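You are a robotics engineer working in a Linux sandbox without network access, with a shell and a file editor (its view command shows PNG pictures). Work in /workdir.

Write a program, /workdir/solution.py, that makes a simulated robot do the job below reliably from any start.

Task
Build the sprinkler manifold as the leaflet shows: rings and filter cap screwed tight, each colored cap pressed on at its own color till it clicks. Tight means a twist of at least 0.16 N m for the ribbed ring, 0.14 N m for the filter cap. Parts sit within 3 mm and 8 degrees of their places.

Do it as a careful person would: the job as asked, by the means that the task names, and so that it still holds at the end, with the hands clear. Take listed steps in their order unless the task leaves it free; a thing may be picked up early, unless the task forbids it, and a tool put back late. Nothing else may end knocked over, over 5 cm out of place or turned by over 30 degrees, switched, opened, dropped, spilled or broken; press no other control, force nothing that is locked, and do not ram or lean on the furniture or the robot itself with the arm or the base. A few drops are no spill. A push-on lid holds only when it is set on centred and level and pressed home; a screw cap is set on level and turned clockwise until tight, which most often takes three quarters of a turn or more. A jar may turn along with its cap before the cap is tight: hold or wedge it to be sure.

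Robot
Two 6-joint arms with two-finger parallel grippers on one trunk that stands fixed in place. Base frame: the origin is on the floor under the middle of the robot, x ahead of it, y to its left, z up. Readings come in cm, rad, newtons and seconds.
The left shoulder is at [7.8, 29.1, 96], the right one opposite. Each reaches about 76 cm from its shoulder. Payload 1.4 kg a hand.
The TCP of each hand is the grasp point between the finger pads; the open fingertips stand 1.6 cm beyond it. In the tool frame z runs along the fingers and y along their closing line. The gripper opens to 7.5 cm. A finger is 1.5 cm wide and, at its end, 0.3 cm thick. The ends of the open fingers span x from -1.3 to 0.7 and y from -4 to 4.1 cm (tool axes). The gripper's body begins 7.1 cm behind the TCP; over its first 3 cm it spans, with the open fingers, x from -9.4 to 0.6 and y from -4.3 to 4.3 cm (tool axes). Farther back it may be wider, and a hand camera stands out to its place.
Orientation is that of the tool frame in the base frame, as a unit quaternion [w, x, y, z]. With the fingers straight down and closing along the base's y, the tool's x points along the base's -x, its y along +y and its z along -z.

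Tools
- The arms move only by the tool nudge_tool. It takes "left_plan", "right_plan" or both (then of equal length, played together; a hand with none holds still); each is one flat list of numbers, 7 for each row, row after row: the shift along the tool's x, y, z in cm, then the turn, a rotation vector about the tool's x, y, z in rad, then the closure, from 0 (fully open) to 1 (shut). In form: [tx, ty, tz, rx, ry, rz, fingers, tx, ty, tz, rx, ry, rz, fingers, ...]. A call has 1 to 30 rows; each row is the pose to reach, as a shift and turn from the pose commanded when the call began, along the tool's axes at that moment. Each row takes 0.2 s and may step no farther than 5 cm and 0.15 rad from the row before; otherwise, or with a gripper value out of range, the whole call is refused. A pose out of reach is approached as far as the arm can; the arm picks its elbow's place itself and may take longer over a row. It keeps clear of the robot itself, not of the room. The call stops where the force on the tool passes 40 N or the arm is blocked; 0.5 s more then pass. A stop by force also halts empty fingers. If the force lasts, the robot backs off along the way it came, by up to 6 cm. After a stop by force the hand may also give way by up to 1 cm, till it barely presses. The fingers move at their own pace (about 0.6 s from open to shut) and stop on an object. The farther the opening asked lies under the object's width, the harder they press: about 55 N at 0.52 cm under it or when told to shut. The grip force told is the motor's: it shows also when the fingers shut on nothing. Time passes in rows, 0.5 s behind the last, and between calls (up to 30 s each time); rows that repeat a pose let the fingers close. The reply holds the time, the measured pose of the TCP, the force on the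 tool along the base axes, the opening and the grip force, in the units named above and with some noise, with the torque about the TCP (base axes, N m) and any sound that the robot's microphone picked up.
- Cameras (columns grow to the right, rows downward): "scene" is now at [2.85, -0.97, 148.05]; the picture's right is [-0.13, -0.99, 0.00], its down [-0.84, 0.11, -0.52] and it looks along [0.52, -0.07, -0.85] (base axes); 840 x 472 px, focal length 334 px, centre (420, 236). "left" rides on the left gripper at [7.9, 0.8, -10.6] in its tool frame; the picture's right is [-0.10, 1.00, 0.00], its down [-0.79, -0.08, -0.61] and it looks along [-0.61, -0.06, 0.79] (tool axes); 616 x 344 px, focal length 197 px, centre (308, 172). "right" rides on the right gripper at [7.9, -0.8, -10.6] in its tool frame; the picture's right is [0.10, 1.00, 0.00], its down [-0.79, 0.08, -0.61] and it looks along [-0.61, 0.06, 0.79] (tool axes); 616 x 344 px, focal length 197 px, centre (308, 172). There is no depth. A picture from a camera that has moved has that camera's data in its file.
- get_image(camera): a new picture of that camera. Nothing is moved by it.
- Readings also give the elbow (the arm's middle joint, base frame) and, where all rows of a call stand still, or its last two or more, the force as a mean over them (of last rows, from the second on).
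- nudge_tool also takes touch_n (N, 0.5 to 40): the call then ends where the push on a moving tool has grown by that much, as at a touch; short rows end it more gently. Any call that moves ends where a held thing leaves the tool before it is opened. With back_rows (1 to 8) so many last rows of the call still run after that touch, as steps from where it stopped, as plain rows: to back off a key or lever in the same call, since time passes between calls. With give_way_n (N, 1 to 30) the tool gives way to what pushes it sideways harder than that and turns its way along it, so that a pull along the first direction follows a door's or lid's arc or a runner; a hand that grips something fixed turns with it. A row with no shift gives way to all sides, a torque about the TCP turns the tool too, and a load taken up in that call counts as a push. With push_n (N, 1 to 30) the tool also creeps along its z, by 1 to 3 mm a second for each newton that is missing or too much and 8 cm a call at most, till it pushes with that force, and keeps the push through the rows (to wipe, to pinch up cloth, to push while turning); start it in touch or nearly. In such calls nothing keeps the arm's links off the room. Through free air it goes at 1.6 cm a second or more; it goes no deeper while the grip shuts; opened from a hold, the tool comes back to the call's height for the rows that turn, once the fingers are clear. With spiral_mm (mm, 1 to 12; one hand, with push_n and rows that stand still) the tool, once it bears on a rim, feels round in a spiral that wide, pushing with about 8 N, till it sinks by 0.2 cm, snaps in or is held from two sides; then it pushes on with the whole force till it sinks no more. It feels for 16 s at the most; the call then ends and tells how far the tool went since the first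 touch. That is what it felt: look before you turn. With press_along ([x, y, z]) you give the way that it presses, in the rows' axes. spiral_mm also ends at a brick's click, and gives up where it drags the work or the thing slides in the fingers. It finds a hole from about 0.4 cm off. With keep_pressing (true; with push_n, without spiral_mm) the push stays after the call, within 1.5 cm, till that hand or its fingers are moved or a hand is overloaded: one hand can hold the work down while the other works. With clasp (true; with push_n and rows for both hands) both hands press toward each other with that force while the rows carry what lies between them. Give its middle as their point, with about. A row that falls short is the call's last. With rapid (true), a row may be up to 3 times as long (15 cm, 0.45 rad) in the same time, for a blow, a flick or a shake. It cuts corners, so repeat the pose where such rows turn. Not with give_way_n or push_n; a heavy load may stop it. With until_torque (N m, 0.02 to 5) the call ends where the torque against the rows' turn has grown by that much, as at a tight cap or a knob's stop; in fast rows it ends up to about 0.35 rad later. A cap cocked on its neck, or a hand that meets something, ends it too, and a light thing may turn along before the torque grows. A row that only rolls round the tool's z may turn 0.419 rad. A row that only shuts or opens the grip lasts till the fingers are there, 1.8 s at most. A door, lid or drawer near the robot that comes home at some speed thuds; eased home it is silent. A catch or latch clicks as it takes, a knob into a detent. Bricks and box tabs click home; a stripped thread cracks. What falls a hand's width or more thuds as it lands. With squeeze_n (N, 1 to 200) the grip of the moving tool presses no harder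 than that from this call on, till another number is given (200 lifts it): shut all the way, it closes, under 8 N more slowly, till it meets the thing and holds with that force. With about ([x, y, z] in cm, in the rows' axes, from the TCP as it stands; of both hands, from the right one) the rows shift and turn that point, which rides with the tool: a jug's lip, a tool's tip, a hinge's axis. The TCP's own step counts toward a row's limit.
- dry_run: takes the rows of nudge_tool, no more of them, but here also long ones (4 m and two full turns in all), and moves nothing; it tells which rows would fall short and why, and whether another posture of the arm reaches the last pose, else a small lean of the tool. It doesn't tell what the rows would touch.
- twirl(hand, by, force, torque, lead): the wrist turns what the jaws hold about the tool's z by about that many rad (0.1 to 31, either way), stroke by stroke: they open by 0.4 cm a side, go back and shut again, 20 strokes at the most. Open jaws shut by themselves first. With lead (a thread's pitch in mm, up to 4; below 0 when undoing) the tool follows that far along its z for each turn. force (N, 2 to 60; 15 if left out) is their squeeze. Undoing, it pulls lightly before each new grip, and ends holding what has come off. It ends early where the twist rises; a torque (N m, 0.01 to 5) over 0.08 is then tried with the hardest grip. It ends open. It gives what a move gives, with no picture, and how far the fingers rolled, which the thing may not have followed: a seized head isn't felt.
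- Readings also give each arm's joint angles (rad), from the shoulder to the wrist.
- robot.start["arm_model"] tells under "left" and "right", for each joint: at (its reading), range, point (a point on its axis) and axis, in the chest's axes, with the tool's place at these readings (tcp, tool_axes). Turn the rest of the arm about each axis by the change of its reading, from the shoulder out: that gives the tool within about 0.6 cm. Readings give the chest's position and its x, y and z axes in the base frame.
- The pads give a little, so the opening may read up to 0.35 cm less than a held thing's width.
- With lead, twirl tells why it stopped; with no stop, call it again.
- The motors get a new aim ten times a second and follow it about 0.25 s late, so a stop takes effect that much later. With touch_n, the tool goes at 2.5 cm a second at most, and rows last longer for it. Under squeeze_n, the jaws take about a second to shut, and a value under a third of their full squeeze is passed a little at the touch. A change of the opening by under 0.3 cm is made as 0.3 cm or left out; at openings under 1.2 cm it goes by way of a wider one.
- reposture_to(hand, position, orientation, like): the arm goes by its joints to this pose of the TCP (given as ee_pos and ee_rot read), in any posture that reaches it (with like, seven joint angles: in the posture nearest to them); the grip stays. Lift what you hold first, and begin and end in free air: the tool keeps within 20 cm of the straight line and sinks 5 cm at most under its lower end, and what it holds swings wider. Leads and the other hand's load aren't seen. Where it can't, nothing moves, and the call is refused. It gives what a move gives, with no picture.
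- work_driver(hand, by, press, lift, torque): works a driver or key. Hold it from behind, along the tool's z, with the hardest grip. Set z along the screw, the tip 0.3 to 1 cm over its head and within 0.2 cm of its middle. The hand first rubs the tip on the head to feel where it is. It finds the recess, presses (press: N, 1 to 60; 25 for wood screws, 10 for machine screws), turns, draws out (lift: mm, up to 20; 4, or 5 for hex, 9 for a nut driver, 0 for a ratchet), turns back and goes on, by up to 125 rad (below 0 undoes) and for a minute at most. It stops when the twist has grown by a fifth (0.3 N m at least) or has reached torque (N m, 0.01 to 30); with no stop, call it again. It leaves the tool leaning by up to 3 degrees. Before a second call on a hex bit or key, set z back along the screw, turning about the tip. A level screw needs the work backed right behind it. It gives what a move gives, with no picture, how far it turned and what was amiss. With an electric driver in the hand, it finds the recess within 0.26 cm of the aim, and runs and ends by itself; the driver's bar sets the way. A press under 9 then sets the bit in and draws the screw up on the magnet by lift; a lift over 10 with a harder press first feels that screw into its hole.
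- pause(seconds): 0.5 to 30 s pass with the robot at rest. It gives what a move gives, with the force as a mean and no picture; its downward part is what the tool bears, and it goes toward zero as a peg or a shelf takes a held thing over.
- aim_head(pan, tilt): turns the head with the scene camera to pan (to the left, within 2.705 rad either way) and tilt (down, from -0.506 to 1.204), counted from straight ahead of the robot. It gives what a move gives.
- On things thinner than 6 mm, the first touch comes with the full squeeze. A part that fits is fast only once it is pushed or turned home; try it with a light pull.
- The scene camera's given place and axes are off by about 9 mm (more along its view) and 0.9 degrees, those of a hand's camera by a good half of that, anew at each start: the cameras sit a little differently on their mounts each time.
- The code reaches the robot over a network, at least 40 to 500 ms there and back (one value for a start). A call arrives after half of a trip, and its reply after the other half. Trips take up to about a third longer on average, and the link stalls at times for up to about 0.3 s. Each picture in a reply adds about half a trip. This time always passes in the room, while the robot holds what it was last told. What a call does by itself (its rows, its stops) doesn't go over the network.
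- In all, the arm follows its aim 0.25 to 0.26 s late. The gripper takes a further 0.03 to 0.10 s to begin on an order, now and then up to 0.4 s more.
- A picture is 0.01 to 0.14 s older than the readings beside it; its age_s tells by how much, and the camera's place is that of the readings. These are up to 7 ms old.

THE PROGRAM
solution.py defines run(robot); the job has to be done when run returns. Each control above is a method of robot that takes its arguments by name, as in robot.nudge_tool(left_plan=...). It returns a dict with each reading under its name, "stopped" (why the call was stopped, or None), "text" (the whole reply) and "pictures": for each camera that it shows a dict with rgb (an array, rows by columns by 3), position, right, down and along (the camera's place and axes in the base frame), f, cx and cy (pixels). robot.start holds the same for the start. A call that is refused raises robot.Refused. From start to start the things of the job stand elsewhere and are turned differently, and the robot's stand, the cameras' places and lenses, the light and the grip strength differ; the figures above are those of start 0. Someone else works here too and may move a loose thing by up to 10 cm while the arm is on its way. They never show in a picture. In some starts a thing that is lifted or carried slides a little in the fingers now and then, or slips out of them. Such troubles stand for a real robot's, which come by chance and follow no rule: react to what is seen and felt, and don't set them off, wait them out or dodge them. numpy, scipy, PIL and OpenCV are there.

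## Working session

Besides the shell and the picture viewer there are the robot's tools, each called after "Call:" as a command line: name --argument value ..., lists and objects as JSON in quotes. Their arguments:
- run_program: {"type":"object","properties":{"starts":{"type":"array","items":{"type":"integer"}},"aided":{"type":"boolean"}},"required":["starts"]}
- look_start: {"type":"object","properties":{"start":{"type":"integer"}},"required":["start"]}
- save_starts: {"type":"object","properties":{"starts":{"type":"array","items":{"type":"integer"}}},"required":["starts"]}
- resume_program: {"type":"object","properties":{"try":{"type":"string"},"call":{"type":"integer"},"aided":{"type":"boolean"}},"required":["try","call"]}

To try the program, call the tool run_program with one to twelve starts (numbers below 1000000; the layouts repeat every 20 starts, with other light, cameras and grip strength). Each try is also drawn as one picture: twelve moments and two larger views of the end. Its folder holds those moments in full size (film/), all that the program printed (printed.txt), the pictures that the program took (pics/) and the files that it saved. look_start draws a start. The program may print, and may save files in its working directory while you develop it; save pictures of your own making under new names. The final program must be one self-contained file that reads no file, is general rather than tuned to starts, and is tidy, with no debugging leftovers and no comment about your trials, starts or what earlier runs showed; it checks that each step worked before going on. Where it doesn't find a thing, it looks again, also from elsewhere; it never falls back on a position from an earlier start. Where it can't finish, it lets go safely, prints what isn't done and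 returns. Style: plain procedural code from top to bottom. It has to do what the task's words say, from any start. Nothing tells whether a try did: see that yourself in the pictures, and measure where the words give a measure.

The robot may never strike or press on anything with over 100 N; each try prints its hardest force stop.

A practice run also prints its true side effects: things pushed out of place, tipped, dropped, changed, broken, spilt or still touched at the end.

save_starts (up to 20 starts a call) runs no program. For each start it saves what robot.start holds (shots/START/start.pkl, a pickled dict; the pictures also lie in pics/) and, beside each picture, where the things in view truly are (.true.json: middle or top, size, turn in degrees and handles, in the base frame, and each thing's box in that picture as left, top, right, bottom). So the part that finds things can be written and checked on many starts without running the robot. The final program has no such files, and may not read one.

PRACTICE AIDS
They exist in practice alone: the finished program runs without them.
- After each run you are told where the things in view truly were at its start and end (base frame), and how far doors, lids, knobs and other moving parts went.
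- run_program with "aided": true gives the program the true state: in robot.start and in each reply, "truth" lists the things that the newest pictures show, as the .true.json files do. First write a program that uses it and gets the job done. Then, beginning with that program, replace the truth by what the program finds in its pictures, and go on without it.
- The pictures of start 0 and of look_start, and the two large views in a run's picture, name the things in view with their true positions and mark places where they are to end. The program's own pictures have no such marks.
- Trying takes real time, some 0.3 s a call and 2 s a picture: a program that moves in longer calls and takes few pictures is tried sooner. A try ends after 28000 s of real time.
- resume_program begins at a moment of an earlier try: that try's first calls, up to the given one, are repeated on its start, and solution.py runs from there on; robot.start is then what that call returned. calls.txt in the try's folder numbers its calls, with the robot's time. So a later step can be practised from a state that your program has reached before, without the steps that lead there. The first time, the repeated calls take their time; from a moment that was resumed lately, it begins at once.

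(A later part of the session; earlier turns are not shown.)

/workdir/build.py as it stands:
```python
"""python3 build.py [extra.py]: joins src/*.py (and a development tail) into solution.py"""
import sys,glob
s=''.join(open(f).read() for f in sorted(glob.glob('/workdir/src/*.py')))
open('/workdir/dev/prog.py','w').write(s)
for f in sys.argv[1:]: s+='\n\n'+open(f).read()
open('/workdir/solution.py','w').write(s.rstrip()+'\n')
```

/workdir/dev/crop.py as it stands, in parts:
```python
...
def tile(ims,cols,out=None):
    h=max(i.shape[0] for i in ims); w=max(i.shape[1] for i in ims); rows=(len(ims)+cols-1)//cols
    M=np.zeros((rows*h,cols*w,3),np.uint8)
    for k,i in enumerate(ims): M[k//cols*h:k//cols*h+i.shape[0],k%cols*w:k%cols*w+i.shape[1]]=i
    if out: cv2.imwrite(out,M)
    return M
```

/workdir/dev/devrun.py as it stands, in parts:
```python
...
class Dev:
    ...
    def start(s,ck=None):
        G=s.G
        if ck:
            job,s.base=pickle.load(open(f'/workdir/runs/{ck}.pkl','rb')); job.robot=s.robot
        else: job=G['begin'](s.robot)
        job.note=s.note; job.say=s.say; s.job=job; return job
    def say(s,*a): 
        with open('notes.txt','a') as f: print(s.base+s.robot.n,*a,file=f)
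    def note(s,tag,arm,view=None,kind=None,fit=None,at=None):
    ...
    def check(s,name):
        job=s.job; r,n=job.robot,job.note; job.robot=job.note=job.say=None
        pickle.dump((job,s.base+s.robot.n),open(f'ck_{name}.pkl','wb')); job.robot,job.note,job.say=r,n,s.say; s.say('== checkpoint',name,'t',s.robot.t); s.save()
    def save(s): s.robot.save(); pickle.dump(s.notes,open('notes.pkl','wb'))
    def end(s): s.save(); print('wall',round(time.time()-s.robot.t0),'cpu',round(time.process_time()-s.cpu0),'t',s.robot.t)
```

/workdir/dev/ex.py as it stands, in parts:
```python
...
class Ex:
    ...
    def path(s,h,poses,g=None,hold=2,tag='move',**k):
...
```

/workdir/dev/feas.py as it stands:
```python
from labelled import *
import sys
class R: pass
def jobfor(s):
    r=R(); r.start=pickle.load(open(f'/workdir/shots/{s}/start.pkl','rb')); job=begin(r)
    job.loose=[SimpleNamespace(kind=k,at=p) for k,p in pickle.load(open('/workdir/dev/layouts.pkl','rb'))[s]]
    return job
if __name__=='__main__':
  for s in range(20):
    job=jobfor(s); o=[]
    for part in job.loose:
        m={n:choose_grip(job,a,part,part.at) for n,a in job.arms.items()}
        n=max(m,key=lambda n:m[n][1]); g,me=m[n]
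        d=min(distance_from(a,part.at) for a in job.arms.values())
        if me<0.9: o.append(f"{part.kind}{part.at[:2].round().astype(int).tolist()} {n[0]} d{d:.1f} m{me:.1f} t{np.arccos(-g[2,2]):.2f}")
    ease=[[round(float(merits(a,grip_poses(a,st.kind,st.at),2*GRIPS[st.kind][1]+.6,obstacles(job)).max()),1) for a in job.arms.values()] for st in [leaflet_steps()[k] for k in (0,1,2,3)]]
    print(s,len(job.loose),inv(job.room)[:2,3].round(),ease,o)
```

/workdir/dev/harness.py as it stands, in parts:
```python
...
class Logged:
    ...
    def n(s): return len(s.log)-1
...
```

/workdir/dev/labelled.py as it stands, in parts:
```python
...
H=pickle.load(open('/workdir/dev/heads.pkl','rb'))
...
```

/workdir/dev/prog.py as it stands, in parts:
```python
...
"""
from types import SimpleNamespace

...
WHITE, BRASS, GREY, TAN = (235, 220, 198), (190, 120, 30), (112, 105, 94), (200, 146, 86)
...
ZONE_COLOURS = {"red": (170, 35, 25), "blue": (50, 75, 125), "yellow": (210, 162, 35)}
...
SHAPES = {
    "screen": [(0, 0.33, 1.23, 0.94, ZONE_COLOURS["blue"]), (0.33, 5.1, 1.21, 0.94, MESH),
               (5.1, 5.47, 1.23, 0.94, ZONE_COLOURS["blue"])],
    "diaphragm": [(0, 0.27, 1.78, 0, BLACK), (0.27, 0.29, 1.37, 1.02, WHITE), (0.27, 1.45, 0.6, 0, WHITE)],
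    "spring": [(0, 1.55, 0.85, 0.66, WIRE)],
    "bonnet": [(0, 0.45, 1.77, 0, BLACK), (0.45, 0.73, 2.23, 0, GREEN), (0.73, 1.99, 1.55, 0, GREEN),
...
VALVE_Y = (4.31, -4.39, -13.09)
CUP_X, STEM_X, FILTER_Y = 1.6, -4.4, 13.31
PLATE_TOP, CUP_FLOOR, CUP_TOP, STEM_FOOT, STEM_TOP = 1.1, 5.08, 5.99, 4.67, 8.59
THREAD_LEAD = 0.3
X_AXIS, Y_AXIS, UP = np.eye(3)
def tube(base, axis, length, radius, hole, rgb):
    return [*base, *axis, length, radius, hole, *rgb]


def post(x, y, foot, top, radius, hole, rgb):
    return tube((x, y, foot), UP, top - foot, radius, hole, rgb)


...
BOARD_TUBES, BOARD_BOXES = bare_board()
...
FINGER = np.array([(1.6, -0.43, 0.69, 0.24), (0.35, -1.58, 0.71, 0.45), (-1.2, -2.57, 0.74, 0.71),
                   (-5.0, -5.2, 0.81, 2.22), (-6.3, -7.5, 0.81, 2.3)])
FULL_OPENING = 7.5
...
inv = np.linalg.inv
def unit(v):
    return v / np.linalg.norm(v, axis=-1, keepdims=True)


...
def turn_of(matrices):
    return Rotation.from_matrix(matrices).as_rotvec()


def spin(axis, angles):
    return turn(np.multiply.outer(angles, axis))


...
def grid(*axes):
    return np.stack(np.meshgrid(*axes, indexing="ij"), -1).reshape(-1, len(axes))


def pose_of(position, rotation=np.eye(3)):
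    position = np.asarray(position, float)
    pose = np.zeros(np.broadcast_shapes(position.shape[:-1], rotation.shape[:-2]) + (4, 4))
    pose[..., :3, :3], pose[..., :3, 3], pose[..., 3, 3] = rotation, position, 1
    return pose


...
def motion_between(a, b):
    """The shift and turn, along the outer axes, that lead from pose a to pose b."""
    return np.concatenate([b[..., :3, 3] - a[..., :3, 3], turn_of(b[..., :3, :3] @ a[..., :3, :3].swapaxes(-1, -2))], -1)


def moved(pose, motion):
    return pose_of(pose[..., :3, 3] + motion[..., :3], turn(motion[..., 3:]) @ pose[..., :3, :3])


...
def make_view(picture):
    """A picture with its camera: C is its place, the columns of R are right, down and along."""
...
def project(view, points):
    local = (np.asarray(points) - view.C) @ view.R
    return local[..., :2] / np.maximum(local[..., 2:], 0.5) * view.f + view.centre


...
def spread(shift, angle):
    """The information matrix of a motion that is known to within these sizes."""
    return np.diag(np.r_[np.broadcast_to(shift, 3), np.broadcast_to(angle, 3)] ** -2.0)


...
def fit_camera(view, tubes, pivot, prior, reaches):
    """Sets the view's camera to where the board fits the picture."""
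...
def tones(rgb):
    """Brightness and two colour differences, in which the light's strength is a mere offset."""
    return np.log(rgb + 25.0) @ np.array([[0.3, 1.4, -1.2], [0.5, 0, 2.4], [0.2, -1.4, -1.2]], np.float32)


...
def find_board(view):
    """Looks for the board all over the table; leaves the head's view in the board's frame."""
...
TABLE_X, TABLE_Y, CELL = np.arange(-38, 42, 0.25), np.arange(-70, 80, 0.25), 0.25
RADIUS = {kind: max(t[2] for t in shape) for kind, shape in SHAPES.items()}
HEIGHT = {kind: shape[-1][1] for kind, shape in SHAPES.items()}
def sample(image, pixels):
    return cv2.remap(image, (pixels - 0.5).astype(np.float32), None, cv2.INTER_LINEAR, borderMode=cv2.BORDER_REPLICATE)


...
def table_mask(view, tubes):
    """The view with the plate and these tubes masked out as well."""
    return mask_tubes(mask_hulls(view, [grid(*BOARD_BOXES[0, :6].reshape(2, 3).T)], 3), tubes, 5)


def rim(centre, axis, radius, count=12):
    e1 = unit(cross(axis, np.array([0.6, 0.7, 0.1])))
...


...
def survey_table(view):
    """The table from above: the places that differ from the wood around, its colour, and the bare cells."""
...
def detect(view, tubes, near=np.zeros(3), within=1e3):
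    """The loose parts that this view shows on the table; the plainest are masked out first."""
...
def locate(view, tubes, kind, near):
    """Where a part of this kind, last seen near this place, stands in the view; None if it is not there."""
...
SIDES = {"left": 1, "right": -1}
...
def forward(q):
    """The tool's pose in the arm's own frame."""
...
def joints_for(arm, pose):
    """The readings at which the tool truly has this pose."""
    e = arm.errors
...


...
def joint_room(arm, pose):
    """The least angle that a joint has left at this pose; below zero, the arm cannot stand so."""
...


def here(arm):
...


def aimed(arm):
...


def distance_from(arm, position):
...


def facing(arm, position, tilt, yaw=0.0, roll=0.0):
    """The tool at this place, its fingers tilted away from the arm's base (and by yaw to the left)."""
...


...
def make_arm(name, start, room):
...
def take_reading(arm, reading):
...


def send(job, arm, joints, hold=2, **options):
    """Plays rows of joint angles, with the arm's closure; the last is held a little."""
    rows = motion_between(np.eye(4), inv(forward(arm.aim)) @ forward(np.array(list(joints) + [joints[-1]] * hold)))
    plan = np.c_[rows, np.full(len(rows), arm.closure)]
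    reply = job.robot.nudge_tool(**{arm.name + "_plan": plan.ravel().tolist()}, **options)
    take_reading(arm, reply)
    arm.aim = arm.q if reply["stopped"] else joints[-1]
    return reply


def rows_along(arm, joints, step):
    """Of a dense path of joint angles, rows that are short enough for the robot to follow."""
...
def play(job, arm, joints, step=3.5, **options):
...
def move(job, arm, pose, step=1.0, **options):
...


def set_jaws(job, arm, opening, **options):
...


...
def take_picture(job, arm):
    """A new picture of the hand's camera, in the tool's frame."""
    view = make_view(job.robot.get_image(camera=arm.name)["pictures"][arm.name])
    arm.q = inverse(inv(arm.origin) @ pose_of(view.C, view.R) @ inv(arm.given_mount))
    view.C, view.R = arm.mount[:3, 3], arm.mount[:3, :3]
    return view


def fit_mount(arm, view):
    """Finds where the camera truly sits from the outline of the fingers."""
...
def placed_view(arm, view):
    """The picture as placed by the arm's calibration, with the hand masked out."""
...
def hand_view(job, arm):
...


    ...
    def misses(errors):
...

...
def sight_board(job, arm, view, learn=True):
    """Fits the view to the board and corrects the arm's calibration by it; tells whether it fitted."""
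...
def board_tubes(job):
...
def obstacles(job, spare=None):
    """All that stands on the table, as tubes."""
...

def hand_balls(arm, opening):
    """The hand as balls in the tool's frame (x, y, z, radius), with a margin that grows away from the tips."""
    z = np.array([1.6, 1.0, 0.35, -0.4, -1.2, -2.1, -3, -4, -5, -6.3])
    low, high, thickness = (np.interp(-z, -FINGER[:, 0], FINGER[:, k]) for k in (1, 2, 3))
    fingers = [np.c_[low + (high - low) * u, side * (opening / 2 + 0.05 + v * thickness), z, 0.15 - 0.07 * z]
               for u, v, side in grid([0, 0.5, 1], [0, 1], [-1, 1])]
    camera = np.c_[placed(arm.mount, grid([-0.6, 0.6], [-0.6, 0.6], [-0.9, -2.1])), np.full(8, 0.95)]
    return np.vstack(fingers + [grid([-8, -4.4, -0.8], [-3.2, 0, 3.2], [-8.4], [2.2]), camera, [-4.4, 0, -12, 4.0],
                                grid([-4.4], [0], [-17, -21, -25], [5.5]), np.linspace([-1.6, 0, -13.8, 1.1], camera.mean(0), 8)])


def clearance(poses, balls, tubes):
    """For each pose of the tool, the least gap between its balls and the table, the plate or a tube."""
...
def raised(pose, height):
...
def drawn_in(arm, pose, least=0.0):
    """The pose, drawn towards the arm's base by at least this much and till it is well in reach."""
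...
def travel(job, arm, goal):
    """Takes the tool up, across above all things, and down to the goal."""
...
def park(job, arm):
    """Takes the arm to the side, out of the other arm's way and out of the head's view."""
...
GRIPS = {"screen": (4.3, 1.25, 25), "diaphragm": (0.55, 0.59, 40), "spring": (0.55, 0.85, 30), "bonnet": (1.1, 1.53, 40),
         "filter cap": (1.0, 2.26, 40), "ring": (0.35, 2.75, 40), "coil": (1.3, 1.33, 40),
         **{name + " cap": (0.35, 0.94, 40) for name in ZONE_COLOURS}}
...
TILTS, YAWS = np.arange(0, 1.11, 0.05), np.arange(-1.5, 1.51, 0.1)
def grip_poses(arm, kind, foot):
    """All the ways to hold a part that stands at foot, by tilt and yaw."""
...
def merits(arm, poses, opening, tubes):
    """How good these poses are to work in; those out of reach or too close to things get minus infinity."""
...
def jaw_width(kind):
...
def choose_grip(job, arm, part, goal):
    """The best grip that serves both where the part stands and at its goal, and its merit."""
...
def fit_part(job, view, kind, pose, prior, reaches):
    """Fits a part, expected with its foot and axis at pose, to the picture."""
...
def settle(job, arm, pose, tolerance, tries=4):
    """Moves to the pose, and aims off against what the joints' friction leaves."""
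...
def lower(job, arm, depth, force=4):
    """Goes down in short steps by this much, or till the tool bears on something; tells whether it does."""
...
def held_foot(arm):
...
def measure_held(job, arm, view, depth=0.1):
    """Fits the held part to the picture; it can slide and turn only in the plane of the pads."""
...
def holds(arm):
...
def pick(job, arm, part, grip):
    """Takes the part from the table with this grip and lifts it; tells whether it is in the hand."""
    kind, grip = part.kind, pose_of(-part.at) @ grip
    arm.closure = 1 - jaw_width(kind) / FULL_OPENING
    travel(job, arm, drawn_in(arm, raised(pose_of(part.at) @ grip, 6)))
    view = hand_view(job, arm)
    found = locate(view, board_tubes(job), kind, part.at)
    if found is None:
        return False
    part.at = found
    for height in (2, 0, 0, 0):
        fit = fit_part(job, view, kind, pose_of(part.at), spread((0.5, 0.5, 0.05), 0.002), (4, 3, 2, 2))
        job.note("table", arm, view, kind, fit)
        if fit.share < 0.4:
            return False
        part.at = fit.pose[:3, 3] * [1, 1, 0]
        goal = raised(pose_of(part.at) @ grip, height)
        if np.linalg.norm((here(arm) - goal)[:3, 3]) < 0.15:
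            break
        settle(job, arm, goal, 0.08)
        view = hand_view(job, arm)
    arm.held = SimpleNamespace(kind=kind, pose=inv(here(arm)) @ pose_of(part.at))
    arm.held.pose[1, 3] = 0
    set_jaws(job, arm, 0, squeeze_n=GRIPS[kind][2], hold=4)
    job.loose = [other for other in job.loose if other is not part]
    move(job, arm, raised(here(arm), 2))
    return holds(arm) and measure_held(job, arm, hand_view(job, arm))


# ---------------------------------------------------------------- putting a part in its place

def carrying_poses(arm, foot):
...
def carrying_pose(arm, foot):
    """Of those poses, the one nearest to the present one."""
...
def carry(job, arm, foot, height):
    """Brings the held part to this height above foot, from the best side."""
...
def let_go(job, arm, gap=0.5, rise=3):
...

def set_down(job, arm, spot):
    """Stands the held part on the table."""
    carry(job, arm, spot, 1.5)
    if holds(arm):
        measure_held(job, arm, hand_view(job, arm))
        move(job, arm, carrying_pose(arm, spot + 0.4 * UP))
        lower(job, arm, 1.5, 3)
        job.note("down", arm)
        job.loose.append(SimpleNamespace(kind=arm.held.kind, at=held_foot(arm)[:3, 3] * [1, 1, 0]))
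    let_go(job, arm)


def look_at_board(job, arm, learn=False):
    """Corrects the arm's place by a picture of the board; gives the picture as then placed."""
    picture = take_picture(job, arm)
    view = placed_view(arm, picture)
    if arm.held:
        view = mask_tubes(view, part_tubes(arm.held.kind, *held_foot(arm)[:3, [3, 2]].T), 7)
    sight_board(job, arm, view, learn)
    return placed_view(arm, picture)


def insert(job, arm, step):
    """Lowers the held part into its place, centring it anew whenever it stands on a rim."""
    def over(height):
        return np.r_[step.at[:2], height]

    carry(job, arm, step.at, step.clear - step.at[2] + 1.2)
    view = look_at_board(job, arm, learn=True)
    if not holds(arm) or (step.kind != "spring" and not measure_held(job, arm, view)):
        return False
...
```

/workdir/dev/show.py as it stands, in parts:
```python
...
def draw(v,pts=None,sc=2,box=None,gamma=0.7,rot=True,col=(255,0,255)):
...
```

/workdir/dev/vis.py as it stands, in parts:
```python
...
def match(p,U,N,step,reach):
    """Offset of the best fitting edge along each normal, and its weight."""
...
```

```bash
cd /workdir; python3 - <<'E'
def sub(p,*pairs):
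    s=open(p).read()
    for a,b in pairs:
        assert s.count(a)==1,(p,a,s.count(a))
        s=s.replace(a,b)
    open(p,'w').write(s)
sub('src/10_model.py',('1.1, 5.08, 5.99, 4.67, 8.59','1.1, 5.08, 5.99, 4.72, 8.59'),('from types import','from itertools import permutations\nfrom types import'))
sub('src/30_arm.py',('''    take_reading(arm, reply)
    arm.aim = arm.q if reply["stopped"] else joints[-1]
''','''    take_reading(arm, reply)
    job.sounds += reply["text"].partition("heard:")[2].split()
    fell_short = np.linalg.norm((forward(arm.q) - forward(joints[-1]))[:3, 3]) > 0.8 + np.linalg.norm(arm.force) / 15
    arm.aim = arm.q if reply["stopped"] or fell_short else joints[-1]
    job.event(reply, fell_short)
'''),('''    view = make_view(job.robot.get_image(camera=arm.name)["pictures"][arm.name])
''','''    reply = job.robot.get_image(camera=arm.name)
    job.sounds += reply["text"].partition("heard:")[2].split()
    view = make_view(reply["pictures"][arm.name])
'''))
sub('src/50_handle.py',
('''    if found is None:
        return False
    part.at = found
''','''    if found is None or np.linalg.norm(found - part.at) > 2.5:
        return False
    part.at = found
'''),
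('''# ---------------------------------------------------------------- putting a part in its place
''','''def plan_rake(job, arm, part):
    """The best way to draw a far part into reach: the pose with a shut fingertip over its far edge, and the pull."""
    away, tubes = unit((part.at - arm.base[:3, 3]) * [1, 1, 0]), obstacles(job, part)
    _, top, radius, _, _ = [piece for piece in SHAPES[part.kind] if piece[2] > 0.5][-1]
    tilt, roll = grid(np.arange(0.7, 1.16, 0.05), [-np.pi / 2, np.pi / 2]).T
    tips = np.tile(part.at + (radius + 0.6) * away + top * UP, (len(tilt), 1))
    poses, plans = facing(arm, tips, tilt, 0.0, roll) @ pose_of([0, 0, -FINGER[0, 0]]), []
    merit = merits(arm, poses, 0, tubes)
    for pull in -np.outer(np.arange(1, 9), away):
        if clearance(pose_of([part.at + pull]), np.array([[0, 0, 1, 0]]) * 3.0, tubes)[0] < 0 or room_at(job, part.at + pull, part) < RADIUS[part.kind] + 0.5:
            break
        merit = np.minimum(merit, merits(arm, pose_of(pull) @ poses, 0, tubes))
        grip = merits(arm, grip_poses(arm, part.kind, part.at + pull), jaw_width(part.kind), tubes).max()
        plans.append((merit.max() + min(grip, 1.0), poses[merit.argmax()], pull))
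    return max(plans, key=lambda plan: plan[0], default=(-np.inf, None, None))


def rake(job, arm, part, pose, pull):
    """Draws the part over the table with the side of a fingertip; tells whether it was where expected."""
    arm.closure, pose = 1.0, pose_of(-part.at) @ pose
    travel(job, arm, drawn_in(arm, raised(pose_of(part.at) @ pose, 4), 3))
    for height in (1.5, 0.7):
        view = look_at_board(job, arm)
        found = locate(view, board_tubes(job), part.kind, part.at)
        job.say("rake", found, here(arm)[:3, 3])
        if found is None or np.linalg.norm(found - part.at) > 2.5:
            return False
        part.at = found
        settle(job, arm, raised(pose_of(part.at) @ pose, height), 0.15, 2)
    count = round(np.linalg.norm(pull))
    lower(job, arm, 1.8, 3)
    for _ in range(count):
        job.say("raking", here(arm)[:3, 3], arm.force)
        move(job, arm, raised(pose_of(pull / count) @ aimed(arm), np.clip((arm.force[2] - 3.5) / 30, -0.15, 0.15)))
    move(job, arm, raised(aimed(arm), 2))
    part.at = part.at + pull
    return True


# ---------------------------------------------------------------- putting a part in its place
'''.replace('clearance(pose_of([part.at + pull]), np.array([[0, 0, 1, 0]]) * 3.0, tubes)[0] < 0 or ','')))
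s=open('src/50_handle.py').read()
a=s.index('def insert(job'); 
s=s[:a]+'''def hover(job, arm, step, height):
    """Brings the held part over its place, with its foot at this height; tells whether it is still held."""
    carry(job, arm, step.at, step.clear - step.at[2] + 1.2)
    view = look_at_board(job, arm, learn=True)
    if not holds(arm) or (step.kind != "spring" and not measure_held(job, arm, view)):
        return False
    if step.clear > step.entry:
        settle(job, arm, carrying_pose(arm, np.r_[step.at[:2], step.clear + 0.4]), 0.1, 2)
    settle(job, arm, carrying_pose(arm, np.r_[step.at[:2], height]), 0.04, 2)
    look_at_board(job, arm)
    settle(job, arm, carrying_pose(arm, np.r_[step.at[:2], height]), 0.04)
    return holds(arm)


def insert(job, arm, step):
    """Lowers the held part into its place, centring it anew whenever it stands on a rim; tells whether it is in."""
    if not hover(job, arm, step, step.entry + 0.25):
        return False
    for _ in range(8):
        job.note("above", arm, at=step.at)
        bears = lower(job, arm, 0.85)
        if not bears and held_foot(arm)[2, 3] > step.at[2] + 0.8:
            move(job, arm, raised(aimed(arm), step.at[2] + 0.4 - held_foot(arm)[2, 3]), step=0.5, touch_n=14)
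        if not bears:
            lower(job, arm, held_foot(arm)[2, 3] - step.at[2] + 0.7)
        view = look_at_board(job, arm)
        job.note("seen", arm, view, step.kind, at=step.at)
        if not holds(arm) or held_foot(arm)[2, 3] < (step.at[2] + step.entry) / 2:
            return holds(arm)
        sight, foot = held_foot(arm)[:3, 3] - view.C, held_foot(arm)
        foot[:3, 3] += sight * np.clip((step.entry - foot[2, 3]) / sight[2], -0.025, 0.025)
        arm.held.pose = inv(here(arm)) @ foot
        move(job, arm, raised(here(arm), 0.3))
        settle(job, arm, carrying_pose(arm, np.r_[step.at[:2], step.entry + 0.25]), 0.04)
    return False


def put_in(job, arm, step):
    if not insert(job, arm, step):
        return False
    let_go(job, arm, 0.25)
    return True


# ---------------------------------------------------------------- screwing and pressing

TIGHT, SCREWING_SQUEEZE, HARDEST_PRESS = 0.33, 22, 34


def stroke_range(job, arm, kind, foot):
    """The longest run of grips, at one tilt, round a part on the board; from its anticlockwise end on."""
    poses = grip_poses(arm, kind, foot)
    good = (merits(arm, poses, 2 * GRIPS[kind][1] + 1.2, obstacles(job)) > -np.inf) & (joint_room(arm, poses) > 0.08)
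    poses, good = poses.reshape(len(TILTS), len(YAWS), 4, 4)[:, ::-1], good.reshape(len(TILTS), -1)[:, ::-1]
    runs = [(k, run[row[run]]) for k, row in enumerate(good) for run in np.split(np.arange(len(row)), np.flatnonzero(~row))]
    k, run = max(runs, key=lambda r: min(len(r[1]), 21) - 20 * TILTS[r[0]] - 100 * (len(r[1]) < 6))
    spare = max(len(run) - 21, 0) // 2
    return poses[k, run[spare:len(run) - spare]]


def turned(pose, centre, angles):
    """The pose, turned about the upright line through centre."""
    return pose_of(centre, spin(UP, angles)) @ pose_of(-centre) @ pose


def screw_on(job, arm, step):
    """Sets the held part on its thread and turns it clockwise, in strokes, until it is tight; tells whether it is."""
    if not hover(job, arm, step, step.entry + 0.5):
        return False
    lower(job, arm, 2)
    job.note("landed", arm, look_at_board(job, arm), step.kind, at=step.at)
    first = turned(aimed(arm), held_foot(arm)[:3, 3], np.linspace(0, -0.6, 13))
    count = max(np.argmin(np.r_[merits(arm, first, arm.opening, obstacles(job)) > -np.inf, False]), 2)
    play(job, arm, joints_for(arm, first[:count]))
    job.note("started", arm, at=step.at)
    arm.held, total, width = None, 0.05 * count, 2 * GRIPS[step.kind][1] + 1.0
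    set_jaws(job, arm, width, hold=3)
    poses = stroke_range(job, arm, step.kind, np.r_[step.at[:2], step.entry])
    at, twist = len(poses) // 2, 0
    travel(job, arm, raised(poses[at], 0.5))
    look_at_board(job, arm)
    while total < 25 and twist < TIGHT:
        stroke = raised(poses, -min(THREAD_LEAD * total / (2 * np.pi), step.entry - step.at[2]))
        play(job, arm, np.vstack([arm.aim, joints_for(arm, stroke[at::-1])]))
        set_jaws(job, arm, 0, squeeze_n=SCREWING_SQUEEZE, hold=4)
        before = arm.moment[2]
        play(job, arm, joints_for(arm, raised(stroke, -np.linspace(0.03, 0.12, len(stroke)))), until_torque=TIGHT)
        at, twist = np.abs(motion_between(stroke, aimed(arm))[:, 5]).argmin(), arm.moment[2]
        total += 0.1 * at + 0.05
        if at < len(stroke) - 2:
            send(job, arm, joints_for(arm, turned(aimed(arm), step.at, np.array([-0.035, -0.07]))))
            twist = max(twist, arm.moment[2])
        job.say("stroke", round(total, 1), at, len(stroke), round(before, 2), round(twist, 2), arm.opening, arm.force.round())
        set_jaws(job, arm, width, hold=3)
    move(job, arm, raised(aimed(arm), 3))
    return twist >= TIGHT


def clicked(job):
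    return any(sound.startswith(("snap", "click")) for sound in job.sounds)


def press(job, arm, hardest):
    """Bears down harder and harder until there is a click."""
    for _ in range(16):
        if clicked(job) or arm.force[2] > hardest or move(job, arm, raised(aimed(arm), -0.15))["stopped"]:
            break
        job.say("press", here(arm)[:3, 3], arm.force.round(), job.sounds)
    move(job, arm, here(arm))


def press_on(job, arm, step):
    """Sets the held cap on its stem and presses it home, at last with shut fingertips; tells whether it clicked."""
    job.sounds = []
    if not insert(job, arm, step):
        return False
    press(job, arm, 22)
    let_go(job, arm)
    if not clicked(job):
        set_jaws(job, arm, 0, hold=4)
        over = pose_of(step.at + (HEIGHT[step.kind] + 0.7) * UP, here(arm)[:3, :3]) @ pose_of([0, 0, -FINGER[0, 0]])
        look_at_board(job, arm)
        settle(job, arm, over, 0.08)
        press(job, arm, HARDEST_PRESS)
        move(job, arm, raised(here(arm), 3))
    return clicked(job)


'''
open('src/50_handle.py','w').write(s)
sub('src/40_space.py',('''def hand_balls(''','''def room_at(job, spots, spare=None):
    """How far these places on the table are from the plate and from the loose parts."""
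    room = np.linalg.norm(np.maximum(np.abs(spots) - BOARD_BOXES[0, 3:6], 0), axis=-1)
    for part in job.loose:
        if part is not spare:
            room = np.minimum(room, np.linalg.norm(spots - part.at, axis=-1) - RADIUS[part.kind])
    return room


def hand_balls('''))
E
cat > src/60_main.py <<'E'
# ---------------------------------------------------------------- getting to know the place

def begin(robot):
    head = make_view(robot.start["pictures"]["scene"])
    given = pose_of(head.C, head.R)
    find_board(head)
    board = given @ inv(pose_of(head.C, head.R))
    room = inv(pose_of(board[:3, 3], spin(UP, turn_of(board[:3, :3])[2])))
    arms = {name: make_arm(name, robot.start, room) for name in SIDES}
    job = SimpleNamespace(robot=robot, arms=arms, head=pose_of(head.C, head.R), built=[], loose=[], walls=[], misses=[], sounds=[])
    job.room, job.note, job.say, job.event = room, *[lambda *a, **k: None] * 3
    return job


def head_view(job):
    for arm in job.arms.values():
        park(job, arm)
    view = make_view(job.robot.get_image(camera="scene")["pictures"]["scene"])
    view.C, view.R = job.head[:3, 3], job.head[:3, :3]
    fit_camera(view, board_tubes(job), np.zeros(3), spread(1.0, 0.01), (3, 2, 2))
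    return view


def learn_arm(job, arm):
    """Looks at the board from several sides to learn how the arm and its camera truly stand."""
    target, mounts = np.array([0, 4.0 * SIDES[arm.name], 3]), []
    for back, height, tilt, yaw, opening in ((14, 22, 0.3, 0, 7.5), (16, 19, 0.5, 0.45, 5), (16, 19, 0.5, -0.45, 3),
                                             (3, 16, 0.15, 0, 6), (24, 15, 0.65, 0, 4), (0, 17, 0.6, 0.1, 2)):
        pose = facing(arm, target * [1, 1, 0] + height * UP, tilt, yaw)
        pose[:3, 3] -= back * unit(-pose[:3, 0] * [1, 1, 0])
        arm.closure = 1 - opening / FULL_OPENING
        travel(job, arm, drawn_in(arm, drawn_in(arm, pose)))
        picture = take_picture(job, arm)
        mounts.append(fit_mount(arm, picture))
        best = sorted(mounts, key=lambda m: -m[1].count)[:4]
        arm.mount = moved(arm.given_mount, np.median([motion_between(arm.given_mount, m[0]) for m in best], axis=0))
        sight_board(job, arm, placed_view(arm, picture))
    job.say("learned", arm.name, len(arm.sightings), np.degrees(arm.errors[6:12]).round(1), [m[1].count for m in mounts])


def take_over(job, arm):
    """Clears the way for this arm, and lets it learn its errors if it is new to the work."""
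    for other in job.arms.values():
        if other is not arm:
            park(job, other)
    if len(arm.sightings) < 3:
        learn_arm(job, arm)


def is_bare(bare, places):
    cells = np.rint((places[..., :2] - [TABLE_X[0], TABLE_Y[0]]) / CELL).astype(int)
    return bare[cells[..., 0].clip(0, len(TABLE_X) - 1), cells[..., 1].clip(0, len(TABLE_Y) - 1)]


def take_stock(job, view):
    """Brings the list of loose parts up to date by this view; gives the bare cells of the table."""
    tubes = board_tubes(job)
    bare = survey_table(table_mask(view, tubes))[2]
    found = [match for match in detect(view, tubes) if -23 < match.at[0] < 34 and abs(match.at[1]) < 64]
    job.loose = found + [part for part in job.loose if not is_bare(bare, part.at + rim(0, UP, 0.8 * RADIUS[part.kind])).mean() > 0.6
                         and all(np.linalg.norm(part.at - match.at) > 2 for match in found)]
    job.say("stock", [(p.kind, *p.at[:2].round().astype(int).tolist()) for p in job.loose])
    return bare


def survey(job):
    view = head_view(job)
    job.bare = take_stock(job, view)
    return view


def leaflet_wall(job):
    """Posts along the foot of the leaflet: the line behind the board at which the bare table ends."""
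    x, y, slope = grid(np.arange(12, 34, 0.5), np.arange(-20, 21), np.arange(-0.3, 0.31, 0.04)).T[:, :, None]
    along = np.arange(-21, 22, 1.5)
    lines = np.stack([x + slope * along, y + along], -1)
    scores = is_bare(job.bare, lines - [1.2, 0]).mean(1) - is_bare(job.bare, lines).mean(1)
    return [post(x + 1.5 + 0.12 * z, y, z, z + 9, 1.2, 0, WHITE) for x, y in lines[scores.argmax()] for z in (0, 9, 18)]


def zone_names(view):
    """The colours of the labels in front of the valves."""
    labels = [grid([-9.3, -8.1], y + np.arange(-2.7, 2.8, 0.3), [PLATE_TOP]) for y in VALVE_Y]
    seen = tones(np.median(sample(view.rgb, project(view, labels)), axis=1))
    return min(permutations(ZONE_COLOURS), key=lambda names: np.linalg.norm(seen - tones(np.array([ZONE_COLOURS[n] for n in names]))))


def leaflet_steps(zones):
    """Each part with how it is fitted, the place of its foot, the height at which it goes in, and that which clears all."""
    def step(kind, fit, x, y, seat, entry, clear=None):
        return SimpleNamespace(kind=kind, fit=fit, at=np.array([x, y, seat]), entry=entry, clear=clear or entry)

    steps = [step("screen", put_in, CUP_X, FILTER_Y, 2.2, 6.03)]
    steps += [step("diaphragm", put_in, CUP_X, y, CUP_FLOOR, CUP_TOP) for y in VALVE_Y]
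    steps += [step("spring", put_in, CUP_X, y, CUP_FLOOR + 0.3, CUP_FLOOR + 1.6) for y in VALVE_Y]
    steps += [step("bonnet", put_in, CUP_X, y, CUP_TOP - 0.46, CUP_TOP, CUP_FLOOR + 1.9) for y in VALVE_Y]
    steps += [step("filter cap", screw_on, CUP_X, FILTER_Y, 5.2, 5.9, 7.9)]
    steps += [step("ring", screw_on, CUP_X, y, 5.37, 6.0, 8.1) for y in VALVE_Y]
    steps += [step("coil", put_in, STEM_X, y, STEM_FOOT, STEM_TOP) for y in VALVE_Y]
    steps += [step(name + " cap", press_on, STEM_X, y, 7.75, STEM_TOP) for name, y in zip(zones, VALVE_Y)]
    return steps


# ---------------------------------------------------------------- fetching a part

def candidates(job, kind):
    """The loose parts of this kind, but for those that close looks have not borne out."""
    return [part for part in job.loose if part.kind == kind
            and sum(np.linalg.norm(part.at - miss) < 2 for miss in job.misses) < 3]


def search(job, kind):
    """Looks for a part with the head, and then with the hands from place to place over the table."""
    survey(job)
    for x, y in ((-8, -30), (8, -32), (8, -10), (-12, -8), (8, 10), (-12, 12), (8, 32), (-8, 32), (-5, 50), (-5, -50)):
        if candidates(job, kind):
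            break
        arm = min(job.arms.values(), key=lambda arm: distance_from(arm, np.array([x, y, 0])))
        take_over(job, arm)
        arm.closure = 0.0
        travel(job, arm, drawn_in(arm, facing(arm, [x - 6, y, 18], 0.1)))
        take_stock(job, look_at_board(job, arm))
    return candidates(job, kind)


def free_spots(job, giver, taker, spare):
    """Bare places on the table, those nearest to both arms and farthest from other things first."""
    spots = grid(TABLE_X[::6], TABLE_Y[::6], [0])
    room = np.minimum(cv2.distanceTransform(np.uint8(job.bare), cv2.DIST_L2, 5)[::6, ::6].ravel() * CELL, room_at(job, spots, spare))
    cost = np.maximum(distance_from(giver, spots) - 55, 0) / 2 + np.abs(distance_from(taker, spots) - 42) / 2 - 3 * np.minimum(room, 6)
    return [spots[k] for k in np.argsort(cost)[:40:4] if room[k] > 2.8]


def grip_merit(job, arm, part):
    return merits(arm, grip_poses(arm, part.kind, part.at), jaw_width(part.kind), obstacles(job, part)).max()


def ease_at(job, arm, step):
    return merits(arm, grip_poses(arm, step.kind, step.at), 2 * GRIPS[step.kind][1] + 0.6, obstacles(job)).max()


def recover(job, arm):
    """After a failed move: stands what the hand still holds on the table, and looks where all things are now."""
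    job.say("recover", arm.opening, arm.held and holds(arm))
    if arm.held and holds(arm):
        move(job, arm, raised(here(arm), 1))
        set_down(job, arm, free_spots(job, arm, arm, None)[0])
    elif arm.held:
        let_go(job, arm, 1.0, 2)
    survey(job)


def take(job, arm, part, grip):
    take_over(job, arm)
    job.say("take", part.kind, arm.name, part.at, round(np.arccos(-grip[2, 2]), 2))
    if pick(job, arm, part, grip):
        return True
    job.misses.append(part.at)
    recover(job, arm)
    return False


def bring_nearer(job, parts, taker):
    """Moves one of these parts to where the taker can grip it well: by hand, or by raking if no hand can grip it."""
    arm, part = max(((arm, part) for part in parts for arm in job.arms.values()), key=lambda pair: grip_merit(job, *pair))
    if grip_merit(job, arm, part) < 0.7:
        merit, pose, pull = plan_rake(job, min(job.arms.values(), key=lambda arm: distance_from(arm, part.at)), part)
    options = [(*choose_grip(job, arm, part, spot), spot) for spot in free_spots(job, arm, taker, part)[:4]]
E
python3 - <<'E'
s=open('/workdir/src/60_main.py').read()
s=s[:s.index('def bring_nearer')]+'''def rake_nearer(job, parts):
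    """Rakes one of these parts nearer; tells whether there was a way to."""
    plans = [(*plan_rake(job, arm, part), arm, part) for part in parts for arm in job.arms.values()]
    merit, pose, pull, arm, part = max(plans, key=lambda plan: plan[0])
    job.say("plan rake", merit, arm.name, part.at, pull)
    if merit > -np.inf:
        take_over(job, arm)
        if not rake(job, arm, part, pose, pull):
            job.misses.append(part.at)
        survey(job)
    return merit > -np.inf


def bring_nearer(job, parts, taker):
    """Moves one of these parts to where the taker can grip it well."""
    merit, arm, part = max(((grip_merit(job, arm, part), arm, part) for part in parts for arm in job.arms.values()),
                           key=lambda option: option[0])
    if merit < 0.75 and rake_nearer(job, parts):
        return
    options = [(*choose_grip(job, arm, part, spot), spot) for spot in free_spots(job, arm, taker, part)[:4]]
    grip, merit, spot = max(options, key=lambda option: option[1], default=(None, -np.inf, None))
    job.say("stage", part.kind, spot, merit)
    if merit == -np.inf:
        job.misses.append(part.at)
    elif take(job, arm, part, grip) and not set_down(job, arm, spot):
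        recover(job, arm)


def fetch(job, step):
    """Gets a part for this step into a hand, in a grip that suits its place; gives that arm, or None."""
    ease = {name: ease_at(job, arm, step) for name, arm in job.arms.items()}
    taker, moves = job.arms[max(ease, key=ease.get)], 0
    for _ in range(10):
        parts = candidates(job, step.kind) or search(job, step.kind)
        if not parts:
            break
        options = [(*choose_grip(job, arm, part, step.at), arm, part) for part in parts for arm in job.arms.values()
                   if ease[arm.name] > ease[taker.name] - 0.2]
        grip, merit, arm, part = max(options, key=lambda option: option[1])
        if merit < 2 * ease[taker.name] - (0.3 if step.kind == "spring" else 0.5) - 0.3 * moves:
            bring_nearer(job, parts, taker)
            moves += 1
        elif take(job, arm, part, grip):
            return arm
    return None


def clear_behind(job, steps):
    """Brings forward the parts to which the growing manifold would bar the way."""
    for step in steps[1:]:
        later = SimpleNamespace(**{**vars(job), "built": steps[:steps.index(step)]})
        for part in candidates(job, step.kind):
            if max(grip_merit(later, arm, part) for arm in job.arms.values()) < min(max(grip_merit(job, arm, part) for arm in job.arms.values()) - 0.15, 0.9):
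                bring_nearer(job, [part], max(job.arms.values(), key=lambda arm: ease_at(job, arm, step)))


# ---------------------------------------------------------------- the job

def in_place(job, arm, step):
    """Tells whether a new picture shows the part in its place, and enters it as built."""
    view = look_at_board(job, arm)
    fit = fit_part(job, view, step.kind, pose_of(step.at), spread((0.2, 0.2, 0.03), 0.002), (3, 2, 2))
    job.note("placed", arm, view, step.kind, fit)
    job.built.append(SimpleNamespace(kind=step.kind, at=fit.pose[:3, 3] if step.kind == "diaphragm" else step.at))
    return True


def do_step(job, step):
    for part in job.built:
        if step.kind == "spring" and part.kind == "diaphragm" and np.linalg.norm(part.at - step.at) < 1:
            step.at[:2] = part.at[:2]
    for _ in range(4):
        arm = fetch(job, step)
        if arm is None:
            break
        if step.fit(job, arm, step) and in_place(job, arm, step):
            return True
        recover(job, arm)
    return False


def run(robot):
    job = begin(robot)
    steps = leaflet_steps(zone_names(survey(job)))
    job.walls = leaflet_wall(job)
    clear_behind(job, steps)
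    while steps and do_step(job, steps[0]):
        steps.pop(0)
    for arm in job.arms.values():
        park(job, arm)
    print("Not done: " + ", ".join(step.kind for step in steps) if steps else "The manifold is built.")
'''
s=s.replace('''    for step in steps[1:]:
        later = SimpleNamespace(**{**vars(job), "built": steps[:steps.index(step)]})
''','''    for k, step in enumerate(steps):
        later = SimpleNamespace(**{**vars(job), "built": steps[:k]})
''')
open('/workdir/src/60_main.py','w').write(s)
p='/workdir/src/50_handle.py'; s=open(p).read()
a,b=s.index('def set_down'),s.index('def look_at_board')
s=s[:a]+'''def set_down(job, arm, spot):
    """Stands the held part on the table; tells whether it got there."""
    carry(job, arm, spot, 1.5)
    arrived = holds(arm)
    if arrived:
        measure_held(job, arm, hand_view(job, arm))
        move(job, arm, carrying_pose(arm, spot + 0.4 * UP))
        lower(job, arm, 1.5, 3)
        job.note("down", arm)
        job.loose.append(SimpleNamespace(kind=arm.held.kind, at=held_foot(arm)[:3, 3] * [1, 1, 0]))
    let_go(job, arm)
    return arrived


'''+s[b:]
open(p,'w').write(s)
E
cat > exp/full.py <<'E'
import sys; sys.path.insert(0,'/workdir/dev')
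from devrun import Dev
CK=None
def run(robot):
    dev=Dev(robot,globals()); job=dev.start(CK)
    try:
        if not CK:
            job.steps = leaflet_steps(zone_names(survey(job)))
            job.walls = leaflet_wall(job); dev.say([s.kind for s in job.steps[-3:]],np.round(job.walls[0][:2]),np.round(job.walls[-3][:2]))
            clear_behind(job, job.steps)
        steps=job.steps
        while steps:
            dev.check(20-len(steps))
            steps[0].fit=globals()[steps[0].fit.__name__]
            if not do_step(job, steps[0]): break
            steps.pop(0)
        v=head_view(job); dev.say('end',len(steps))
        print("Not done: " + ", ".join(step.kind for step in steps) if steps else "The manifold is built.")
    finally: dev.end()
E
python3 - <<'E'
p='/workdir/dev/devrun.py'; s=open(p).read()
s=s.replace("job.note=s.note; job.say=s.say; s.job=job; return job","""job.note=s.note; job.say=s.say; job.event=s.event; s.job=job
        for st in getattr(job,'steps',[]): st.fit=G[st.fit]
        return job
    def event(s,rep,short):
        h=rep['text'].split('head pan')[-1].partition('\\n')[2][:200]
        if short or h or (rep['stopped'] and 'torque grew' not in rep['stopped']): s.say('!!',short and 'short',rep['stopped'],repr(h))""")
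s=s.replace("job.robot=job.note=job.say=None\n","job.robot=job.note=job.say=job.event=None\n        for st in getattr(job,'steps',[]): st.fit=st.fit.__name__\n")
s=s.replace("s.say('== checkpoint',name,'t',s.robot.t); s.save()","s.say('== checkpoint',name,'t',s.robot.t); s.save(); job.event=s.event\n        for st in getattr(job,'steps',[]): st.fit=s.G[st.fit]")
open(p,'w').write(s)
E
sed -i '/steps\[0\].fit=globals/d' exp/full.py; python3 build.py exp/full.py; cd dev; cat > plan.py <<'E'
from feas import *
import prog,time
for s in range(20):
    job=jobfor(s); v=H[s]['view']; job.bare=survey_table(table_mask(v,BOARD_TUBES))[2]; t=time.time(); job.walls=leaflet_wall(job); z=zone_names(v); steps=leaflet_steps(z); o=[]
    prog.bring_nearer=lambda job,parts,taker:o.append(('early',parts[0].kind,parts[0].at[:2].round().tolist()))
    prog.clear_behind(job,steps); t=time.time()-t
    for part in job.loose:
        m=max(grip_merit(job,a,part) for a in job.arms.values())
        if m<.75:
            r=max([plan_rake(job,a,part) for a in job.arms.values()],key=lambda p:p[0]); o.append((part.kind,part.at[:2].round().tolist(),round(float(m),1),round(float(r[0]),2),r[1] is not None and round(float(np.arccos(-r[1][2,2])),2),r[2] is not None and round(np.linalg.norm(r[2]))))
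    print(s,''.join(n[0] for n in z),np.round(job.walls[0][:2]),np.round(job.walls[-3][:2]),round(t,1),o)
E
python3 plan.py
```

```text
0 rby [ 22. -25.] [27. 17.] 7.4 [('bonnet', [25.0, 39.0], -inf, 1.73, 1.05, 4), ('bonnet', [25.0, 28.0], -inf, -inf, 0.7, 1)]
1 rby [ 20. -27.] [23. 15.] 7.7 []
2 rby [ 26. -23.] [21. 19.] 6.0 [('coil', [18.0, -38.0], -0.4, 1.83, 1.15, 4)]
3 rby [ 20. -21.] [25. 21.] 8.7 [('diaphragm', [27.0, 28.0], 0.4, 1.88, 1.0, 3)]
4 rby [ 29. -17.] [20. 25.] 6.8 []
5 rby [ 21. -21.] [23. 21.] 7.9 [('bonnet', [24.0, 30.0], -inf, 1.75, 1.15, 4), ('coil', [21.0, -27.0], 0.1, 1.91, 0.9, 2)]
6 rby [ 22. -24.] [22. 18.] 11.1 []
7 rby [ 22. -17.] [32. 25.] 7.1 []
8 rby [ 24. -26.] [27. 16.] 7.6 []
9 rby [ 20. -20.] [21. 22.] 6.6 [('early', 'coil', [15.0, -6.0]), ('early', 'coil', [15.0, -6.0]), ('early', 'coil', [15.0, -6.0]), ('coil', [14.0, -39.0], 0.3, 1.87, 1.05, 3)]
10 rby [ 24. -12.] [19. 30.] 7.3 [('bonnet', [24.0, 25.0], -inf, -inf, 0.7, 1)]
11 rby [ 20. -18.] [29. 24.] 5.7 []
12 rby [ 18. -18.] [31. 24.] 5.5 [('bonnet', [20.0, 30.0], -inf, 1.66, 1.15, 5)]
13 rby [ 24. -18.] [21. 24.] 7.2 []
14 rby [ 21. -24.] [24. 18.] 10.7 []
15 rby [ 17. -24.] [18. 18.] 8.8 []
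16 rby [ 23. -19.] [28. 23.] 5.6 [('diaphragm', [18.0, 24.0], 0.5, 1.91, 0.9, 2)]
17 rby [ 25. -13.] [24. 29.] 5.5 [('bonnet', [25.0, 27.0], -inf, -inf, 0.7, 1), ('coil', [23.0, -29.0], 0.7, 1.87, 1.0, 2)]
18 rby [ 29. -14.] [18. 28.] 7.1 []
19 rby [20. -4.] [15. 38.] 7.2 [('screen', [19.0, 23.0], -inf, -inf, 0.7, 1)]
```

```bash
cd /workdir/dev; cat > wall.py <<'E'
from feas import *
ims=[]
for s in map(int,sys.argv[1:]):
    job=jobfor(s); v=H[s]['view']; job.bare=survey_table(table_mask(v,BOARD_TUBES))[2]; W=np.array(leaflet_wall(job) if 'view' not in leaflet_wall.__code__.co_varnames[:1] else leaflet_wall(v)); c=project(v,np.array([22,0,6.])).astype(int)
    ims.append(draw(v,[(np.vstack([W[:,:3],W[:,:3]+W[:,3:6]*W[:,6:7]]),(0,0,255))],1.5,(c[0]-142,c[1]-85,c[0]+142,c[1]+85),gamma=1,rot=False))
tile(ims,3,'/workdir/pics/m1.png')
E
python3 wall.py 0 10 17 19 5 12 16 15 9
```

```text
(no output)
```

View /workdir/pics/m1.png

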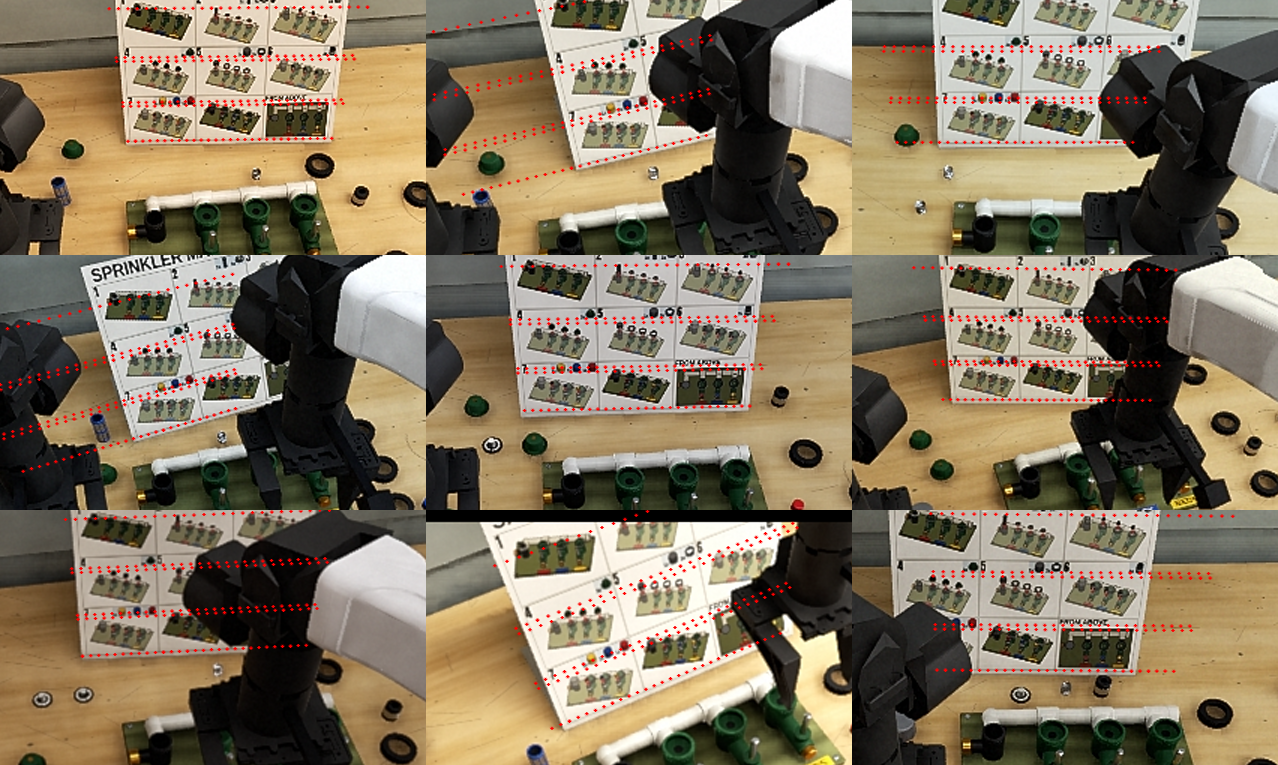

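```bash
cd /workdir; python3 - <<'E'
p='src/60_main.py'; s=open(p).read()
s=s.replace("return [post(x + 1.5 + 0.12 * z, y, z, z + 9, 1.2, 0, WHITE) for x, y in lines[scores.argmax()] for z in (0, 9, 18)]","return [tube((x + 1, y, 0), unit(UP + 0.5 * X_AXIS), 30, 1.2, 0, WHITE) for x, y in lines[scores.argmax()]]")
s=s.replace('"""Posts along the foot of the leaflet: the line','"""The leaflet as a row of leaning posts, on the line')
s=s.replace('''    for k, step in enumerate(steps):
        later = SimpleNamespace(**{**vars(job), "built": steps[:k]})
        for part in candidates(job, step.kind):
            if max(grip_merit(later, arm, part) for arm in job.arms.values()) < min(max(grip_merit(job, arm, part) for arm in job.arms.values()) - 0.15, 0.9):
                bring_nearer(job, [part], max(job.arms.values(), key=lambda arm: ease_at(job, arm, step)))
''','''    for k, step in {step.kind: (k, step) for k, step in enumerate(steps)}.values():
        later = SimpleNamespace(**{**vars(job), "built": steps[:k]})
        for part in candidates(job, step.kind):
            now, then = (max(grip_merit(state, arm, part) for arm in job.arms.values()) for state in (job, later))
            if then < min(now - 0.15, 0.9):
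                bring_nearer(job, [part], max(job.arms.values(), key=lambda arm: ease_at(job, arm, step)))
''')
open(p,'w').write(s)
E
sed -i 's/job.walls\[-3\]/job.walls[-1]/' exp/full.py dev/plan.py; python3 build.py exp/full.py
```

```text
(no output)
```

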